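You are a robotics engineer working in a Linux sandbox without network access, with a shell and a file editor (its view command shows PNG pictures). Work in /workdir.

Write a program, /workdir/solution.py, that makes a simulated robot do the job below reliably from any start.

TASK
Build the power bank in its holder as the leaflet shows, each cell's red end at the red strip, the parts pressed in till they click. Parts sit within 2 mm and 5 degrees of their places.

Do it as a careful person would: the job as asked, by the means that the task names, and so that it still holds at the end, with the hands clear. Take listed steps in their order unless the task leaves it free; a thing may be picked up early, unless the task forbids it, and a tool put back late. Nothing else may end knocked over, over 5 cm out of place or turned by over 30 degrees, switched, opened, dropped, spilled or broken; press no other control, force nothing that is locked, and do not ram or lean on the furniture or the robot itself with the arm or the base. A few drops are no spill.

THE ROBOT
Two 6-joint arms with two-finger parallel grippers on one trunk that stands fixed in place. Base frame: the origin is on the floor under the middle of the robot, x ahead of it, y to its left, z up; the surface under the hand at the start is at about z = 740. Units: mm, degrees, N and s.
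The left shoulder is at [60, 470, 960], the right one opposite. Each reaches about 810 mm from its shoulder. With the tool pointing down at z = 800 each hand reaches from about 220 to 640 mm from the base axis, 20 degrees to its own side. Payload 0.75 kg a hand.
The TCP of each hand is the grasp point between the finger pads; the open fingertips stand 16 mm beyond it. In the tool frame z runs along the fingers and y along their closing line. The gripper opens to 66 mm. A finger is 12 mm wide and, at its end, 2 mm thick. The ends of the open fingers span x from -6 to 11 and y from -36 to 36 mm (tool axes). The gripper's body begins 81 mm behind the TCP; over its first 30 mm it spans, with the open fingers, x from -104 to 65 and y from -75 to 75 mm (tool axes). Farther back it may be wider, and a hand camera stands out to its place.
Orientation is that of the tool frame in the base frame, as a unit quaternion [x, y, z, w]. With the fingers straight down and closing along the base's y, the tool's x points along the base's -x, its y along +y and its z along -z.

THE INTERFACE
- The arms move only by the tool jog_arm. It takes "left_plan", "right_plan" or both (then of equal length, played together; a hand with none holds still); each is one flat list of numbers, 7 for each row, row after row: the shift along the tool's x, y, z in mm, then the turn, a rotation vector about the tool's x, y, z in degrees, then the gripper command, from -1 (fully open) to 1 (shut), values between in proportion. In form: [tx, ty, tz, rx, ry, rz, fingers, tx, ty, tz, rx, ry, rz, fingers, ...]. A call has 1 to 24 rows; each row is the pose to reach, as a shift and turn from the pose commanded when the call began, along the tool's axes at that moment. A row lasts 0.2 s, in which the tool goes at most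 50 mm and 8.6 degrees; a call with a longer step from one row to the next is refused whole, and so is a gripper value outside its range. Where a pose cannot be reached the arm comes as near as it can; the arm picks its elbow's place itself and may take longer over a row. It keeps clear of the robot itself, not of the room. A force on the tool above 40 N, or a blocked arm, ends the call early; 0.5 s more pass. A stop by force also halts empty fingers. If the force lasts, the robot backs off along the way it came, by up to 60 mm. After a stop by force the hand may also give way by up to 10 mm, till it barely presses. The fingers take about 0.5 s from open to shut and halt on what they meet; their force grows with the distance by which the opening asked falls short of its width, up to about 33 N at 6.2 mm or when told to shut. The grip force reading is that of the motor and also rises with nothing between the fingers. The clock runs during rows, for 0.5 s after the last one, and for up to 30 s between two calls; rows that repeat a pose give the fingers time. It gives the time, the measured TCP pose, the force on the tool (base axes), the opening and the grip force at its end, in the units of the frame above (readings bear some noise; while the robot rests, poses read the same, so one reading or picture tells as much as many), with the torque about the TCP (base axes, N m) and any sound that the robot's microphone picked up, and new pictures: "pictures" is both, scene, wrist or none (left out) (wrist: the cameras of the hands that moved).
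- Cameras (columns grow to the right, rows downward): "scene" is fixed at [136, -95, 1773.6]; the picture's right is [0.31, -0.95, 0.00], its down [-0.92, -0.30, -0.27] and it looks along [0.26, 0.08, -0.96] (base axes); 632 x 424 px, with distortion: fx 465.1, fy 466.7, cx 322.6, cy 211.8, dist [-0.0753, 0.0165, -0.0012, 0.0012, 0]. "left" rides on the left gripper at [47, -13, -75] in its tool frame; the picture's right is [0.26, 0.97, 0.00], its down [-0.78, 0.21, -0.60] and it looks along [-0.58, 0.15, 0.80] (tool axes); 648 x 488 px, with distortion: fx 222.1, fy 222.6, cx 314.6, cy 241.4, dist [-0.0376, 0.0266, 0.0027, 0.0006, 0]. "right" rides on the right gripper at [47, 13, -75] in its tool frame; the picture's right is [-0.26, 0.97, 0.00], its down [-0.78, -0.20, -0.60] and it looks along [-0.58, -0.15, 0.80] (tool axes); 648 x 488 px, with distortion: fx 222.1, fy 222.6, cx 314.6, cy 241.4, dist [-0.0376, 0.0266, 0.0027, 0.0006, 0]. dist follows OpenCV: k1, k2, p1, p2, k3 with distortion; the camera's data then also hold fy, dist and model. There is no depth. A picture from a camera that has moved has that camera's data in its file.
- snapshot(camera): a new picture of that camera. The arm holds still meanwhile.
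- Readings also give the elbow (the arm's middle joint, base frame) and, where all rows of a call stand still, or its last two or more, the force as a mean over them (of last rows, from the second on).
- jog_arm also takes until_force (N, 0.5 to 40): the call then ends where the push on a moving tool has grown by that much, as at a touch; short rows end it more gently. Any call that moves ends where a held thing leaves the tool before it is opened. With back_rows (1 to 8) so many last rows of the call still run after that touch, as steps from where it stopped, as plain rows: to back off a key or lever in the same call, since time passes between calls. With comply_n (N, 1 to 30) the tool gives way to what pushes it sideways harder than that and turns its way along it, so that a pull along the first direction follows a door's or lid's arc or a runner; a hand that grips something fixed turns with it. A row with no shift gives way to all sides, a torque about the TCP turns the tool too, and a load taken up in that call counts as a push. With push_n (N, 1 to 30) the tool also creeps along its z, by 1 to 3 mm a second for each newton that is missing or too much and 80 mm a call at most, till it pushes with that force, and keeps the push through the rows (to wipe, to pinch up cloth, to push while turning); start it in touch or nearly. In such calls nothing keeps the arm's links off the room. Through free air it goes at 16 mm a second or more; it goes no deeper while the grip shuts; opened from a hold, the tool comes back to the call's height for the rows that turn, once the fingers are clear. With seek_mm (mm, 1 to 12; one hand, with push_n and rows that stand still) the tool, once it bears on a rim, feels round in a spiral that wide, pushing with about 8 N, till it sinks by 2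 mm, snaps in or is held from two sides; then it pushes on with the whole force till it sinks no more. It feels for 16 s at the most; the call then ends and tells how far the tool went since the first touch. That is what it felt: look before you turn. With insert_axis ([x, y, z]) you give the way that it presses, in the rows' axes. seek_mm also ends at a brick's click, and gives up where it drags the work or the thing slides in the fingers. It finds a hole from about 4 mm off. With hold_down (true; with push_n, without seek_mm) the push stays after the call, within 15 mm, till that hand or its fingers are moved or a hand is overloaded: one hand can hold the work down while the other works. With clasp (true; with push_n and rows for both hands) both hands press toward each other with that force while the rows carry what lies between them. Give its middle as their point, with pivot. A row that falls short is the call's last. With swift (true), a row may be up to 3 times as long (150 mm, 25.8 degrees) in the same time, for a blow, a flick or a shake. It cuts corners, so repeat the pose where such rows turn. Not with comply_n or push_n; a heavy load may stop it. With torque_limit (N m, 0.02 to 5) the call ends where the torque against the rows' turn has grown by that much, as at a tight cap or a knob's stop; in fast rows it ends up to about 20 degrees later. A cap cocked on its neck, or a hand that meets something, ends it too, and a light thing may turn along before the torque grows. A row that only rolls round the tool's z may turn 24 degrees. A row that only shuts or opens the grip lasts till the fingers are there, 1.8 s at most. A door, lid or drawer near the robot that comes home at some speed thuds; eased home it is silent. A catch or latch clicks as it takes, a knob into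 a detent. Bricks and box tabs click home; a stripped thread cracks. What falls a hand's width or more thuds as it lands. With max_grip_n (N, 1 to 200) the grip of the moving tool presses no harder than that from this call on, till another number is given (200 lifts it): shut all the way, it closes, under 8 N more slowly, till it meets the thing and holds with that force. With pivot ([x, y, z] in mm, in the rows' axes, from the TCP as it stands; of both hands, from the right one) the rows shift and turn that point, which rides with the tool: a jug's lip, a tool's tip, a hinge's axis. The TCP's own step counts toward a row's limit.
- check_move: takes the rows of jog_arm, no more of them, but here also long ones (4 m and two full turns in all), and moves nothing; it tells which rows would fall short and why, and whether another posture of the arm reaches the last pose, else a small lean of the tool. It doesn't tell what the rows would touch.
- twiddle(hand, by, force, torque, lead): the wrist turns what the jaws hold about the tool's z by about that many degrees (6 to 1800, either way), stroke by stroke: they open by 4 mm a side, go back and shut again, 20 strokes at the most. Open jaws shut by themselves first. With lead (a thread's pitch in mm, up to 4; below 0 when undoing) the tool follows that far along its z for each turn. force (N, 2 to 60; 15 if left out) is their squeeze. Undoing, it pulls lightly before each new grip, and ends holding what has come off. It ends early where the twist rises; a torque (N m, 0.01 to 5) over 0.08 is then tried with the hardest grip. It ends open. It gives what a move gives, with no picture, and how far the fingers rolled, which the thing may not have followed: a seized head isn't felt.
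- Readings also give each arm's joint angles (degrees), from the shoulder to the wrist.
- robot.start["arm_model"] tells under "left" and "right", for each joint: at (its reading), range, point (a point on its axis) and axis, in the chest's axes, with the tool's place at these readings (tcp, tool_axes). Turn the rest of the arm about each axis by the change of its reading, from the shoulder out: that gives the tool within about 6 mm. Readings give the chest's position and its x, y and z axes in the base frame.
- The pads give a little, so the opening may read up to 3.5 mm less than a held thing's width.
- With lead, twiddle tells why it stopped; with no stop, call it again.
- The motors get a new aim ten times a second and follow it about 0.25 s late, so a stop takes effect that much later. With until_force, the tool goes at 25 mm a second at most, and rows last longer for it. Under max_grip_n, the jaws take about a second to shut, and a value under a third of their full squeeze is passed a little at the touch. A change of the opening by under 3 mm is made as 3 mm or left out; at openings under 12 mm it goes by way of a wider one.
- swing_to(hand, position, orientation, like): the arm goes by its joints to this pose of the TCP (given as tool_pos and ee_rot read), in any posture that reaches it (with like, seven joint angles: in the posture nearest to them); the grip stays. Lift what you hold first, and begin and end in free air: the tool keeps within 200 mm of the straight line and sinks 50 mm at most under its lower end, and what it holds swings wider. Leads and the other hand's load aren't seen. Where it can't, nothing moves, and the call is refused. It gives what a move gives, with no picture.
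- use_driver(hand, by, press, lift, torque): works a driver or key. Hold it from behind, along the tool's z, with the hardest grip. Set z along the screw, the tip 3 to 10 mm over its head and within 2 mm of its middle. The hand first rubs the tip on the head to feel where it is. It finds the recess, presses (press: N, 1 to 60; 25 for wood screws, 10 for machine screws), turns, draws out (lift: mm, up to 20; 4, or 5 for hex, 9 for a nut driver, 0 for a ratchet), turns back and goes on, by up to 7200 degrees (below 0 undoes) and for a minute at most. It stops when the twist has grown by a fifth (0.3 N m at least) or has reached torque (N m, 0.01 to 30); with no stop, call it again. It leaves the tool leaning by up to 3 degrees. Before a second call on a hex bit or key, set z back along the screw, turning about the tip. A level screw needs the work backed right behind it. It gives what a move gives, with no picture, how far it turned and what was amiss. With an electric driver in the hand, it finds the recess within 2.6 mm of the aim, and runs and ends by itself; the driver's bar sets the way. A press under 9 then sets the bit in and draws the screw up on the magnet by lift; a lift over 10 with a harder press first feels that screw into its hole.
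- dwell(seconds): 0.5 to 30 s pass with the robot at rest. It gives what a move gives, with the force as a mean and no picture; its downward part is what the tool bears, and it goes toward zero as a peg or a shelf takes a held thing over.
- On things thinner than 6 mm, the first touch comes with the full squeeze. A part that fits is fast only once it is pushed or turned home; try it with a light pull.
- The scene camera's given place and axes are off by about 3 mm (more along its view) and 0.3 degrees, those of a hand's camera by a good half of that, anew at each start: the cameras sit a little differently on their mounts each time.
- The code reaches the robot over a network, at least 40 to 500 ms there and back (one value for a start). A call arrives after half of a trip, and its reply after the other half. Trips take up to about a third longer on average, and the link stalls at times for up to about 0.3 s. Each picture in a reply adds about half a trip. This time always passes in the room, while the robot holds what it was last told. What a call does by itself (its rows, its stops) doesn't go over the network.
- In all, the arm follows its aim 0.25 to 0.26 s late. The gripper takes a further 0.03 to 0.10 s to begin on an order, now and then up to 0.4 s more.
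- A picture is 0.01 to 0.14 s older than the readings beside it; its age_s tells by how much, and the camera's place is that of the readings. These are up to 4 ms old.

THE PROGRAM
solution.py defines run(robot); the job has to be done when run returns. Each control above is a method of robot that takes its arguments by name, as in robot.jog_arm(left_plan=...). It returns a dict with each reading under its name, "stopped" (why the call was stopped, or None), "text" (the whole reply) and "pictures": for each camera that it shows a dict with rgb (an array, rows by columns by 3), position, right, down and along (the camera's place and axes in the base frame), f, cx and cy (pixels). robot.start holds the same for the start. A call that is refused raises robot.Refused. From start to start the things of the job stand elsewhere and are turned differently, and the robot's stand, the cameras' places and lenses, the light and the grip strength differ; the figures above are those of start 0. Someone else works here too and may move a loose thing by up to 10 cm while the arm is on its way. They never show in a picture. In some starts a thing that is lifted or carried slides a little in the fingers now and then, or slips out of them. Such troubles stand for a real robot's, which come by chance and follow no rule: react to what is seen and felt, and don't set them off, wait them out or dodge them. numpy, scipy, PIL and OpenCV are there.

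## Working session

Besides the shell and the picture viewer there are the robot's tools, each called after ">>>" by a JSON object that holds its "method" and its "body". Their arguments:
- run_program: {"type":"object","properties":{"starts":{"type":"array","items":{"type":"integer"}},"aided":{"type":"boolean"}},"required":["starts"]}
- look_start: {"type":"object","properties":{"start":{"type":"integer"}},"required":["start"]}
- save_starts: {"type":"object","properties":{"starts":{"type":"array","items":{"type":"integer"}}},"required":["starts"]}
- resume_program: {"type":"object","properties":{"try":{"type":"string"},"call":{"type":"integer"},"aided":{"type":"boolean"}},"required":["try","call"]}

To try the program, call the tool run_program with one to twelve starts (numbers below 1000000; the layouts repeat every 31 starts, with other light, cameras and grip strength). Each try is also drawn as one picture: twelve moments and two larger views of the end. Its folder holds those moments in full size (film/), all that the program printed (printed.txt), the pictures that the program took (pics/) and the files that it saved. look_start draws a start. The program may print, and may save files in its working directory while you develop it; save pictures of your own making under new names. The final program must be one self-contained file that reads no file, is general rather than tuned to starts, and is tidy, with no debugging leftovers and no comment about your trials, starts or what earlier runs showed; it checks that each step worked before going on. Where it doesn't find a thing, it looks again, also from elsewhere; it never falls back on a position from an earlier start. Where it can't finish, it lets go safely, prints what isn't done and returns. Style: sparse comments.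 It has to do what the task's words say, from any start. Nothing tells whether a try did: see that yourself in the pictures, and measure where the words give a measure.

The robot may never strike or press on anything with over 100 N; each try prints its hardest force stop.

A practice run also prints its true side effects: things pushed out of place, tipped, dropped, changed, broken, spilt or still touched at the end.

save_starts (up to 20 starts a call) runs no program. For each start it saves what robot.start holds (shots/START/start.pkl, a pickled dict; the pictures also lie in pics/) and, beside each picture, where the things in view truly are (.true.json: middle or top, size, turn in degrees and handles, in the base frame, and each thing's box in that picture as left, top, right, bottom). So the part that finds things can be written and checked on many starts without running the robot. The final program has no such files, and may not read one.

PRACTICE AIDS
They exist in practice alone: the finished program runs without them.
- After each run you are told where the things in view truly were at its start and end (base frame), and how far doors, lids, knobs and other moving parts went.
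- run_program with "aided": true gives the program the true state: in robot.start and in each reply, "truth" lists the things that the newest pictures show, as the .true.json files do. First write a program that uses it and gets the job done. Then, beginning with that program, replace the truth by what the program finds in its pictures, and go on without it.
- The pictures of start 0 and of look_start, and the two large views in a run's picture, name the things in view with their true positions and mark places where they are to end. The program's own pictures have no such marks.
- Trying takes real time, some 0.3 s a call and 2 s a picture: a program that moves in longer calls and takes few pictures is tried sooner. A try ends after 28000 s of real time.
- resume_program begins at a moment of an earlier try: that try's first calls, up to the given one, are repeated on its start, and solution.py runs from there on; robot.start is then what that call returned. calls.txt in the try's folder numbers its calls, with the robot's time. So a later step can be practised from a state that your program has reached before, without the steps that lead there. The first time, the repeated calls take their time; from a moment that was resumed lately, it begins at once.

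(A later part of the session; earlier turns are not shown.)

```bash
cd /workdir; cat src/h_hands.py
```

```text
# ---------------------------------------------------------------- taking and leaving parts

FORCES = (10, 18, 25, 31, 37)
DITHERS = np.array([(0, 0, 0), (0, 0, 0), (0.7, 0, 0), (-0.7, 0, 0), (0, 0.7, 0), (0, -0.7, 0)])
PRESSED_FROM_ABOVE = {'cell': (8, [(x, 0, 8.1) for x in (0, -12, 12)]), 'charger': (0, [(0, y, 3.5) for y in (3, 6, 1)])}


def hover(arm, T, height):
    """Joint angles above a pose, drawn in toward the shoulder where the arm would be too straight."""
    inward = unit((arm.shoulder - T[:3, 3]) * (1, 1, 0))
    q = arm.joints_for(np.array([shifted(T, Z * height + inward * d) for d in range(0, 60, 3)]))
    return q[(strain(q) + np.arange(len(q)) * 0.5).argmin()]


def glide(arm, T, pictures='none', step=5, free=True):
    return move({arm: arm.line(T, step)}, pictures, free)


def rise(arm, height, pictures='none'):
    """Straight up out of the work, then on to a height."""
    path = np.vstack([arm.line(shifted(arm.tool, Z * min(height, 18)), 5), hover(arm, arm.tool, height)])
    return move({arm: path}, pictures, free=False)


def settle_at(arm, T, within=0.6, tries=3):
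    for _ in range(tries):
        if norm(arm.tip - apply(T, TIP)) > within:
            move({arm: arm.joints_for(T)})


def descend(arm, T, up):
    """Comes down onto a pose, and anew from a little above it where the sticky joints leave the tips off it."""
    for attempt in range(3):
        if attempt:
            glide(arm, shifted(T, up * 3.5), step=3)
        glide(arm, T, step=3)
        miss = arm.tip - apply(T, TIP)
        if -2 < miss @ up < 0.7 and norm(np.cross(miss, up)) < 1.3:
            return


def squeeze(arm, grip, pictures='none'):
    arm.grip = grip
    return send({arm: [arm.aim] * 3}, pictures)


def let_go(arm, room=8):
    part = arm.held
    part.T, arm.held = arm.tool @ arm.hold, None
    squeeze(arm, arm.width + room)
    if arm.opening < min(arm.grip, OPEN) - 1:  # wedged between its neighbours, the fingers would take those along
        squeeze(arm, (arm.width + arm.opening) / 2)


def in_hand(bench, arm, loose):
    """How a held part may shift. Its own hand sees a thin one only edge-on, and cannot tell a small one's distance or turn."""
    axes, kind = arm.tool[:3, :3].T, arm.held.kind
    if kind.small and loose < 3:
        across = unit(np.cross(axes[1], arm.tip - arm.camera_at(arm.q)[:3, 3]))
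        return freedom([arm.held], arm.tip, [1.5 * loose * across, 0.2 * axes[1]], 0)
    loose = 0.05 if kind.thin and not bench.witness else loose
    return freedom([arm.held], arm.tip, axes * [[1.5 * loose], [0.2], [1.5 * loose]], axes * [[0.7], [3 * loose], [0.7]])


def gripped(arm):
    return max(arm.width - 4, 0.35) < arm.opening < arm.width + 2.5


def check_grip(arm):
    if not gripped(arm):
        raise Setback(f'the {arm.held.name} is not in the fingers as it should be')


def views_for(bench, arm):
    """The hand's view and that of the other hand if it watches, with the freedom of the latter."""
    views = [bench.view(a) for a in (arm, bench.witness) if a]
    return views, [freedom([v], arm.tip, 0.4, 0.15) for v in views[1:]]


def find_hold(bench, arm, loose=1.0):
    """Fits the held part in the pictures."""
    check_grip(arm)
    (views, freedoms), part = views_for(bench, arm), arm.held
    for size, reaches in ((loose, (10 * len(views), 5, 3)), (3, (30, 10, 5, 3))):
        bodies = bench.scene([part])
        Fit([(view, bodies) for view in views], [in_hand(bench, arm, size)] + freedoms, reaches)
        if share(part) > 0.35:
            arm.hold = inv(arm.tool) @ part.T
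            return
    raise Setback(f'the {part.name} is not seen in the fingers')


def take_bearing(bench, arm, marks, size=1.0):
    """Fits the given things and the held part in the pictures, and corrects the arm's pose by them."""
    (views, freedoms), held = views_for(bench, arm), [arm.held] if arm.held else []
    view, camera, places, bodies = views[0], views[0].T, [b.T for b in marks], bench.scene(marks + held)
    freedoms += [freedom([view] + view.fingers + held, arm.tip, size, size / 3)] + [in_hand(bench, arm, 0.4) for _ in held]
    freedoms += [freedom([b], b.middle, 0.5 if b is bench.holder else 0.25, (0, 0, 0.3)) for b in marks[1:]]
    Fit([(v, bodies) for v in views], freedoms, (20, 8, 3) if size > 2 else (9, 5, 3))
    for body, T in zip(marks, places):
        body.T = T
    if sum(b.support for b in marks) < max(100, 0.25 * sum(b.seen for b in marks)):
        return False
    if held and share(arm.held) > 0.3:
        arm.hold = inv(view.T @ inv(camera) @ arm.tool) @ arm.held.T
    arm.local = view.T @ inv(camera) @ arm.local
    return True


def post_witness(bench, arm, place, marks):
    """Sends the other hand to watch a long part from the side as it goes in."""
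    other, target = bench.other(arm), place[:3, 3] + Z * 15
    away = unit((target - other.shoulder) * (1, 1, 0))
    across = unit(np.cross(place[:3, 0], Z))
    busy = bench.loaded(arm, arm.tool) + bench.loaded(arm, place @ inv(arm.hold))
    _, q = bench.viewpoint(other, target, 200, across * np.sign(across @ away) + 0.4 * away - Z * 1.1, busy)
    if q is not None:
        bench.travel(other, q, 'wrist')
        if take_bearing(bench, other, marks, 3):
            bench.witness = other


def grasp(bench, part, step, giver=None):
    """Steers the open fingers round a part by sight, and shuts them."""
    arm, views = step.arm, []
    part.T = part.kind.likes(giver.tool @ giver.hold if giver else part.T, step.T)
    others, goal = bench.things(part), leaned(part.T @ step.grip, step.lean)
    up = -goal[:3, 2] if giver else Z
    aside = goal[:3, :2] @ (-22, -24 * arm.sign) * (1, 1, 0)
    arm.grip = min(step.width + 24, OPEN)
    bench.travel(arm, hover(arm, shifted(goal, aside), 42), 'wrist')
    for size, height in ((4, 18), (1.5, 5)):
        views.append(bench.view(arm))
        views[-1].cover(others)
        refine(part, views, others, size, (20, 8, 3) if size > 2 else (10, 5, 3), True)
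        goal = leaned(part.T @ step.grip, step.lean)
        if part.score < 0.4 or not np.isfinite(strain(arm.joints_for(goal))):
            raise Setback(f'the {part.name} is not where it was')
        arm.grip = step.width + part.kind.room
        glide(arm, shifted(goal, up * height), 'wrist' if size > 2 else 'none')
    settle_at(arm, shifted(goal, up * height), 1.2, 1)
    descend(arm, shifted(goal, -Z) if giver else goal, up)
    off = inv(arm.tool) @ goal
    off = shifted(turned(np.eye(4), Y * turn_of(off), TIP), (apply(off, TIP) - TIP) * (1, 0, 1))
    arm.held, arm.hold, arm.width = part, off @ inv(step.grip), step.width
    squeeze(arm, 0)


def pick(bench, part, step, giver=None):
    arm = step.arm
    grasp(bench, part, step, giver)
    if part.name == 'torch' and step.width < 13 and (arm.opening > 9.9) != (step.width > 11):  # its sides differ too little for the camera
        arm.hold, arm.width = arm.hold @ flat(0, 0, 0, 90), 22 - step.width
    check_grip(arm)
    if giver:
        let_go(giver, 14)
        glide(giver, giver.tool @ pose(-Z * 45), step=10, free=False)
        bench.park(giver)
    rise(arm, 5 if giver else 35, 'wrist')
    find_hold(bench, arm)


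def hand_over(bench, part, step):
    bench.travel(step.arm, step.T @ inv(step.arm.hold))
    check_grip(step.arm)
    pick(bench, part, step.taker, step.arm)


def rest(bench, part, step):
    """Puts the held part down on the lid, to take it anew."""
    arm = step.arm
    bench.travel(arm, hover(arm, step.T @ inv(arm.hold), 15), 'wrist')
    check_grip(arm)
    if not take_bearing(bench, arm, [bench.named('lid')], 3):
        bench.parts.remove(bench.named('lid'))
        raise Setback('the lid is not where it was')
    glide(arm, shifted(step.T, Z * 4) @ inv(arm.hold))
    glide(arm, shifted(step.T, -Z * 0.8) @ inv(arm.hold), step=2, free=False)
    let_go(arm, 10)
    part.T = resting(part.shape, part.T, apply(step.T, part.shape.points)[:, 2].min())
    rise(arm, 35)


def set_down(bench, arm):
    """Puts the held part on a free spot of the table, as it is held."""
    around = bench.obstacles()
    spots = [shifted(turned(arm.tool, Z * yaw, arm.tip), (x, y, 0) - arm.tip)
             for x in range(290, 560, 20) for y in range(-260, 261, 20) for yaw in (0, -30, 30, -60, 60, -90, 90)]
    spots = [shifted(T, Z * (TABLE + 0.5 - lowest(bench.loaded(arm, T)))) for T in spots]
    strains = strain(arm.joints_for(np.array(spots)))
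    for room, limit in ((25, 1), (14, 3), (7, 8), (2, 30)):
        for T in (spots[k] for k in np.argsort(strains) if strains[k] < limit):
            if clearance(bench.loaded(arm, T)[::-1], around, room) >= room:
                bench.travel(arm, hover(arm, T, 25))
                glide(arm, T, step=3, free=False)
                let_go(arm, 10)
                return rise(arm, 40)
    raise Setback('no spot is free')


def fetch(bench, part):
    """Pinches a part that no proper grip gets at in whatever way works, and puts it down where there is room."""
    around, points, options = bench.obstacles(part), apply(part.T, part.shape.points), []
    for arm, tilt, roll, swing in itertools.product(bench.arms, range(0, 52, 3), range(0, 360, 15), range(-45, 46, 15)):
        T = pointed(arm, part.middle, tilt, roll - swing, swing)
        width = np.ptp(points @ T[:3, 1])
        if abs(T[2, 1]) < 0.2 and width < 45:
            options.append(Step('pick', arm, inv(part.T) @ T, width, part.T))
    costs = [strain(step.arm.joints_for(part.T @ step.grip)) + step.width / 2 for step in options]
    for step in (options[k] for k in np.argsort(costs) if np.isfinite(costs[k])):
        bodies = hand(part.T @ step.grip, step.width + part.kind.room)
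        if lowest(bodies[2:]) > TABLE + 6 and clearance(bodies, around, 1) > 0.2:
            grasp(bench, part, step)
            step.arm.width = max(step.arm.opening + 1, 6)
            check_grip(step.arm)
            rise(step.arm, 35)
            return set_down(bench, step.arm)


def load(arm, forces):
    """Bears down with the tips, which are in touch, by steps of force till something clicks; then eases off again."""
    start, tip, lead, low = arm.aim, arm.tip, arm.give(arm.q, -Z), 0
    with contextlib.suppress(Setback):
        for force in forces:
            if not arm.clicked:
                send({arm: start + np.outer(np.linspace(low, force, 4)[1:], lead)})
                low = force
        if low:
            send({arm: start + np.outer((low / 2, 0), lead)})
    if arm.tip[2] > tip[2] + 10:
        arm.steady()


def pressing(bench, points):
    """The arm that reaches some points best with shut fingers, and its pose at the first of them."""
    def cost(option):
        arm, T = option
        return max(strain(arm.joints_for(shifted(T, p - points[0]))) for p in points) + \
            (angle_between(T[:3, 2], -Z) / 20) ** 2 + 0.5 * (arm.q[1] < 0)
    arm, T = min(((arm, pointed(arm, points[0], tilt)) for arm in bench.arms for tilt in range(0, 52, 4)), key=cost)
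    arm.grip = 0
    return arm, T


def touch(bench, arm, T, marks):
    """Sets the fingers' ends on the surface at the tips of a pose."""
    T = shifted(T, Z * (5 * abs(T[2, 0]) + 2 * abs(T[2, 1])))
    if gap(arm.tool, T)[0] > 35:
        bench.park(bench.other(arm))
        bench.travel(arm, shifted(T, Z * 10), 'wrist')
    else:
        glide(arm, shifted(T, Z * 8), 'wrist')
    if not take_bearing(bench, arm, marks, 2.5):
        raise Setback('the work is not seen')
    glide(arm, shifted(T, Z * 4), step=2)
    settle_at(arm, shifted(T, Z * 4), 0.8)
    glide(arm, shifted(T, -Z * 2), step=2, free=False)
    return T


def press(bench, arm, T, marks):
    """Presses on a part that lies in its place; true if it clicks."""
    arm.clicked = False
    touch(bench, arm, T, marks)
    load(arm, FORCES)
    rise(arm, 20)
    return arm.clicked


def line_up(bench, arm, marks, T):
    """Brings the held part to a pose by what the camera shows."""
    for _ in range(2):
        check_grip(arm)
        take_bearing(bench, arm, marks)
        goal = T @ inv(arm.hold)
        if norm((arm.tip - apply(goal, TIP)) * (1, 1, 0.3)) < 0.8 and gap(arm.tool, goal)[1] < 1:
            return
        glide(arm, goal, step=3)
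        settle_at(arm, goal, 0.7, 2)


def offset_in_touch(bench, arm, marks, place):
    """How far the held part's middle and its ends are from their places; since it touches, it cannot be lower than those."""
    check_grip(arm)
    take_bearing(bench, arm, marks)
    T, shape = arm.tool @ arm.hold, arm.held.shape
    ray = apply(T, shape.middle) - arm.camera_at(arm.q)[:3, 3]
    T = shifted(T, ray / ray[2] * np.clip(place[2, 3] - T[2, 3], 0, 4))
    arm.hold = inv(arm.tool) @ T
    points = np.outer((0, -1, 1), X * shape.high[0])
    return apply(T, points) - apply(place, points)


def way_in(part, place, drop, outward):
    """The legs by which a part goes into its place from just above it: each a row of poses and a force to bear with."""
    entry = part.kind.entry
    if part.name == 'cell':  # the red end first, and against its strip
        stops = (-3.5, 8, entry + 8), (-3.5, 8, entry + 0.5), (2, 8, entry + 0.5), (2, 4, entry - 5), (0, 2, drop)
        return [([shifted(nosed(place, angle), (x, 0, z)) for x, angle, z in stops], 0 * Z)]
    if 'strip' in part.name:  # down on the ribs, and along them to the wall
        legs = ([(-1.2, entry + 2.5), (-1.2, entry - 1)], 0, 0), ([(-0.5, entry - 1.5)], 0.5, 1.5), ([(0.5, entry - 2)], 2, 1.5), ([(0.3, drop)], 1, 1.5)
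        return [([shifted(place, (outward * x, 0.7, z)) for x, z in stops], outward * X * aside - Z * down) for stops, aside, down in legs]
    return [([shifted(place, Z * z) for z in [entry + 2.5, entry - 3] + [drop - 1] * part.kind.thin], 0 * Z)]


def follow(arm, legs, shift):
    """Takes the held part slowly along legs."""
    for poses, arm.push in legs:
        tools = [arm.tool] + [shifted(T, shift) @ inv(arm.hold) for T in poses]
        move({arm: np.vstack([arm.line(B, 2, A) for A, B in zip(tools, tools[1:])])}, free=False)
    arm.push = np.zeros(3)


def lower(bench, arm, marks, place, drop):
    """Lowers the held part into its place, and presses a small one home; false if that does not work."""
    part, kind, pressed = arm.held, arm.held.kind, 0
    legs = way_in(part, place, drop, np.sign(place[0, 3] - bench.shell.T[0, 3]))
    above = legs[0][0].pop(0)
    glide(arm, shifted(above, Z * 5) @ inv(arm.hold), 'wrist')
    for dither in DITHERS:
        line_up(bench, arm, marks, shifted(above, dither))
        follow(arm, legs, dither)
        load(arm, [4] * (part.name != 'cell'))
        off = offset_in_touch(bench, arm, marks, place)
        if arm.clicked or norm(off[0, :2]) < 2 + kind.thin / 2 and off[0, 2] < drop + 3.5 + kind.thin and \
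                off[:, 2].max() < (kind.entry - 1.2 if kind.thin else max(drop + 5, kind.entry - 4)):
            load(arm, FORCES if kind.small else FORCES[:kind.thin])
            pressed += 1
            if arm.clicked or not kind.small:
                return True
        glide(arm, shifted(arm.tool, Z * (kind.entry + 4 - off[:, 2].min())), 'wrist', 3, False)
        if pressed == 3:
            break
    if part.name == 'button' and pressed == 3:  # its ends look alike, but only one of them fits
        arm.hold, part.symmetries = arm.hold @ (kind.symmetries[1] if (arm.tool @ arm.hold)[2, 2] > 0 else UPRIGHT), kind.symmetries[::2]
    else:
        part.failures += 1 + kind.small
    return False


def seat(bench, part, step):
    arm, kind, marks, hold = step.arm, part.kind, bench.landmarks(part), step.arm.hold
    bench.travel(arm, hover(arm, step.T @ inv(hold), kind.entry + 22), 'wrist')
    find_hold(bench, arm)
    if not take_bearing(bench, arm, marks, 3):
        raise Setback('the shell is not seen')
    if kind.thin:
        post_witness(bench, arm, step.T, marks)
        find_hold(bench, arm)
    place = nosed(kind.likes(step.T, step.T @ inv(hold) @ arm.hold), -kind.nose / 2)
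    drop = drop_for(bench, part, place @ inv(arm.hold), arm.width, 3) if kind.entry > 5 else 0
    if drop is None or not np.isfinite(strain(arm.joints_for(place @ inv(arm.hold)))) or gap(hold, arm.hold)[1] > 12:
        raise Setback(f'the {part.name} has shifted in the fingers')
    arm.clicked = False
    if not lower(bench, arm, marks, place, drop):
        raise Setback(f'the {part.name} does not go in')
    let_go(arm, 8 if kind.thin else 4)
    rise(arm, 20)
    arm.steady()
    if part.name in PRESSED_FROM_ABOVE and not arm.clicked:
        arm.grip, points = PRESSED_FROM_ABOVE[part.name]
        if not any(press(bench, arm, shifted(arm.tool, place[:3, 3] + point - arm.tip), marks) for point in points):
            raise Setback(f'the {part.name} does not click')
    rise(arm, 30)
    part.T = place
    if kind.thin:
        confirm(bench, part, marks)
    part.seated = True


def overhang(part, place):
    """How far the two ends of a long part are from their places."""
    ends = np.outer(SIDES, np.eye(3)[part.shape.high.argmax()] * (part.shape.high.max() - 2))
    return apply(inv(place) @ part.T, ends) - ends


def confirm(bench, part, marks):
    """Makes sure by a look that a part which does not click stands in its place."""
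    place, across = part.T, part.T[:3, 1]
    view = bench.look(part.middle, 130, across * np.sign(across @ (part.middle - bench.shell.middle)) - 1.2 * Z)
    Fit([(view, bench.scene(marks + [part]))], [freedom([view], part.middle, 3, 1), freedom([part], part.middle, 1.5, 1.5)], (20, 8, 3))
    if share(part) < 0.4 or norm(overhang(part, place)).max() > 2.5:
        raise Setback(f'the {part.name} is not in its place')
    part.T = place
```

```bash
cd /workdir; cat src/i_lid.py src/j_job.py
```

```text
# ---------------------------------------------------------------- the lid, which is too wide for one hand

CLASP = 6.0
STAND = Shape([box(-32, 32, -77, 77, -20, 11, PALE, True)], 20)


def clasp_for(bench, arm, lid, places):
    """The tool's pose in the lid's frame with the pad of the outer finger on the arm's own end of the lid."""
    options, around = [], bench.obstacles(lid)
    for tilt, lean, flip in itertools.product(range(16, 48, 4), range(-24, 25, 4), SIDES):
        z = turn(-Y * lean) @ turn(-X * tilt * arm.sign) @ -Z
        x = unit(np.cross(z, Y)) * flip
        R = np.c_[x, np.cross(z, x), z]
        T = pose((0, 92 * arm.sign, 6) - R @ (TIP + Y * OPEN / 2 * np.sign(R[1, 1]) * arm.sign), R)
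        options.append((strain(arm.joints_for(places @ T)).max() + (lean / 10) ** 2 + ((tilt - 15) / 15) ** 2 + (x[0] < 0), T))
    for cost, T in sorted(options, key=lambda option: option[0]):
        hands = [hand(P @ T, OPEN) for P in places]
        if np.isfinite(cost) and all(clearance(h[2:], around) > 5 and clearance(h[:2], around) > 1 for h in hands):
            return T
    raise GiveUp('the lid cannot be reached')


def carry(holds, poses, step=8, pictures='wrist', free=True):
    """Takes both hands through poses of the lid."""
    paths = {arm: [arm.tool] + [T @ hold for T in poses] for arm, hold in holds.items()}
    counts = [int(max(max(np.divide(gap(*tools[k:k + 2]), (step, 3))) for tools in paths.values())) + 2 for k in range(len(poses))]
    move({arm: arm.joints_for(np.array([blend(A, B, u) for A, B, n in zip(tools, tools[1:], counts) for u in np.arange(1, n + 1) / n]))
          for arm, tools in paths.items()}, pictures, free, 2)


def find_lid(bench, lid, holds, marks=()):
    """Fits the lid between the hands, corrects their poses by the marks, and gives their poses in its frame."""
    views, bodies = [bench.view(arm) for arm in bench.arms], bench.scene([lid, *marks])
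    cameras = [view.T for view in views]
    T = blend(*(arm.tool @ inv(hold) for arm, hold in holds.items()), 0.5)
    span, own = bench.arms[0].tip - bench.arms[1].tip, np.subtract(*(apply(T @ hold, TIP) for hold in holds.values()))
    lid.T = turned(T, np.degrees(np.cross(unit(own), unit(span))), apply(T, lid.shape.middle))
    for size in (1.5, 4):
        freedoms = [freedom([view], arm.tip, 0.9, 0.3) for view, arm in zip(views, bench.arms)]
        freedoms += [freedom([lid], lid.middle, size, lid.T[:3, :3].T * [[size / 2], [1.5 * size], [size / 2]])]
        freedoms += [freedom(views + [lid], lid.middle, 2, 0.6)] * bool(marks)
        Fit([(view, bodies) for view in views], freedoms, (int(10 * size), 8, 3))
        if share(lid) > 0.55:
            for arm, view, camera in zip(bench.arms, views, cameras):
                arm.local = view.T @ inv(camera) @ arm.local
            return {arm: inv(lid.T) @ arm.tool for arm in bench.arms}
    raise Setback('the lid is not between the hands')


def bear(bench, lid, force):
    """Changes the force with which the hands press on the lid's ends."""
    aims = {}
    for arm in bench.arms:
        push = -lid.T[:3, 1] * arm.sign * force
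        aims[arm] = arm.aim + np.outer(np.r_[np.linspace(0, 1, 8)[1:], 1], arm.give(arm.q, push - arm.push))
        arm.push = push
    send(aims, 'wrist')


def lay_lid(bench, lid, place):
    """Carries the lid between both hands and sets it on the shell."""
    places = np.array([lid.T, flat(*lid.T[:2, 3], place[2, 3] + 28, heading(lid.T[:3, 0])), shifted(place, Z * 28), place])
    holds, marks = {arm: clasp_for(bench, arm, lid, places) for arm in bench.arms}, bench.landmarks()

    def backed(distance):
        return {arm: shifted(hold, Y * arm.sign * distance) for arm, hold in holds.items()}
    for arm in sorted(bench.arms, key=lambda arm: -arm.q[1]):
        arm.grip = OPEN
        bench.travel(arm, shifted(lid.T @ backed(10)[arm], Z * 30), 'wrist')
        if not take_bearing(bench, arm, [lid], 4):
            raise Setback('the lid is not where it was')
    carry(backed(6), [lid.T])
    if not all([take_bearing(bench, arm, [lid]) for arm in bench.arms]):
        raise Setback('the lid is not where it was')
    for distance in (3, 2.5, 0):
        carry(backed(distance), [lid.T], 2, 'none', distance > 0)
    bear(bench, lid, CLASP)
    holds = find_lid(bench, lid, holds)
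    if abs(lid.T[2, 3] - TABLE - 20) < 4 and gap(lid.T, place)[0] > 50:
        bench.stands.append(Body(STAND, lid.T))
    carry(holds, [shifted(lid.T, Z * 18), places[1]], 5)
    holds = find_lid(bench, lid, holds)
    carry(holds, [places[2]], 10)
    for height in (16, 8, 6, 6, 6, 6):
        holds = find_lid(bench, lid, holds, marks)
        off = overhang(lid, place)
        if np.abs(off[:, :2]).max() < 1.3 and off[:, 2].max() < 10:
            break
        carry(holds, [shifted(place, Z * height)], 3)
    carry(holds, [place], 2, free=False)
    holds = find_lid(bench, lid, holds, marks)
    bear(bench, lid, 0)
    carry(backed(10), [lid.T, shifted(lid.T, Z * 28)], 4, 'none', False)


def inspect_lid(bench, lid):
    view = bench.look(lid.middle, 150, X - Z)
    camera, bench.shell.T = view.T, bench.holder.T
    Fit([(view, bench.scene([lid, bench.shell, bench.holder]))],
        [freedom([view], lid.middle, 3, 1), freedom([lid], lid.middle, (2.5, 2.5, 1), (0.5, 1, 1.5)),
         freedom([bench.shell], bench.shell.middle, (0.5, 0.5, 0), (0, 0, 0.25))], (20, 8, 4, 3))
    if share(lid) < 0.5:
        raise Setback('the lid is not on the shell')


def wipe(bench, lid, side, end):
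    """Tips a corner of the lid that hangs over down beside the shell's lip, and draws it in against that."""
    corner, inner = apply(lid.T, [(side * 29, end * 82, 13), (0, end * 53, 13)])
    arm, T = pressing(bench, [corner, inner])
    T = touch(bench, arm, T, [lid])
    for arm.push, shift in ((-4 * Z, 0), (2 * unit(inner - corner) - 4 * Z, 0.8)):
        glide(arm, shifted(T, (inner - corner) * shift), step=3, free=False)
    arm.push = np.zeros(3)
    rise(arm, 20)


def close(bench, lid, place):
    """Gets the lid onto the shell, squares it up and presses it home."""
    if np.abs(overhang(lid, bench.shell.T @ place)).max() > 9:
        lay_lid(bench, lid, bench.shell.T @ place)
    wiped = 0
    for attempt in range(9):
        inspect_lid(bench, lid)
        off = overhang(lid, bench.shell.T @ place)
        if np.abs(off).max() > 9:
            break
        if np.abs(off[:, :2]).max() > 0.9 and wiped < 2 or attempt and not wiped:
            end = int(off[:, 1].mean() > 0) if abs(off[:, 1].mean()) > 0.7 else np.abs(off[:, 0]).argmax()
            wipe(bench, lid, np.sign(off[end, 0]), SIDES[end])
            wiped += 1
        elif press(bench, *pressing(bench, [apply(lid.T, Z * 13)]), [lid]):
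            lid.seated = True
            return
        else:
            wiped = 0
    raise Setback('the lid does not click')


# ---------------------------------------------------------------- the job

def prepare(bench):
    for arm in bench.arms:
        arm.steady()
        bench.park(arm)
        bench.find_mount(arm)
    bench.find_holder()
    for arm in bench.arms:
        bench.tour(arm)
    views = bench.survey()
    bench.sight_afar(views)
    bench.take_stock(views)


def locate(bench, name):
    """The next loose part of a kind, made sure of by a close look."""
    for slant in ((0, 0), (0.6, 0), (0, 0.6), (0, -0.6), None):
        for _ in range(4):
            loose = [p for p in bench.parts if p.name == name and not p.seated]
            if not loose:
                break
            part = min(loose, key=lambda p: norm(p.middle - bench.holder.middle) + 500 * p.failures)
            if bench.examine(part):
                return part
            bench.parts.remove(part)
            bench.look_round(part.middle)
        if slant:
            bench.take_stock(bench.survey(slant))
    raise GiveUp(f'no {name} was found')


def recover(bench):
    """Gets both hands into free air after a setback, and gives the parts that they have lost."""
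    lost = []
    for arm in bench.arms:
        arm.push = np.zeros(3)
        if arm.held and (not gripped(arm) or arm.held is bench.other(arm).held and gripped(bench.other(arm))):
            part = arm.held
            let_go(arm, 14)
            lost += [part] * (part is not bench.other(arm).held)
    for arm in sorted(bench.arms, key=lambda arm: arm.held is not None):
        if arm.tip[2] < TABLE + 70:
            rise(arm, 40)
        arm.steady()
        if not arm.held:
            bench.park(arm)
    return lost


def put_in(bench, name, place):
    """Takes a part to its place step by step, planning anew after each, till it is seated."""
    part, amiss, stuck = None, False, 0
    for _ in range(40):
        try:
            if amiss:
                part, amiss = None, False
                for lost in recover(bench):
                    bench.parts.remove(lost)
                    bench.look_round(lost.middle * (1, 1, 0) + Z * TABLE)
            if not bench.named('lid'):
                locate(bench, 'lid')
            bearer = next((arm for arm in bench.arms if arm.held), None)
            part = bearer.held if bearer else part or locate(bench, name)
            if name == 'lid':
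                return close(bench, part, place)
            steps = Planner(bench, part, bench.shell.T @ place).plan()
            if bearer and (steps is None or part.failures > 1):
                set_down(bench, bearer)
                part.failures, part = 0, None
            elif steps is None:
                stuck += 1
                if stuck > 5:
                    raise GiveUp(f'there is no way to take the {name} to its place')
                if stuck % 2 == 0 and not part.kind.thin:
                    fetch(bench, part)
                part = None
            else:
                bench.park(bench.other(steps[0].arm))
                {'pick': pick, 'rest': rest, 'pass': hand_over, 'seat': seat}[steps[0].what](bench, part, steps[0])
                if part.seated:
                    return
        except Setback:
            amiss = True
    raise GiveUp(f'the {name} would not go in')


def withdraw(bench):
    """Leaves the hands empty and clear of the work."""
    for _ in range(3):
        try:
            recover(bench)
            for arm in bench.arms:
                if arm.held:
                    set_down(bench, arm)
                    bench.park(arm)
            return
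        except Setback:
            continue


def run(robot):
    bench, left = Bench(robot), list(STEPS)
    try:
        prepare(bench)
        while left:
            put_in(bench, *left[0])
            left.pop(0)
        print('The power bank is built.')
    except (GiveUp, Setback) as trouble:
        print(f'Stopped, since {trouble}. Not put in: {", ".join(name for name, _ in left)}.')
    withdraw(bench)
```

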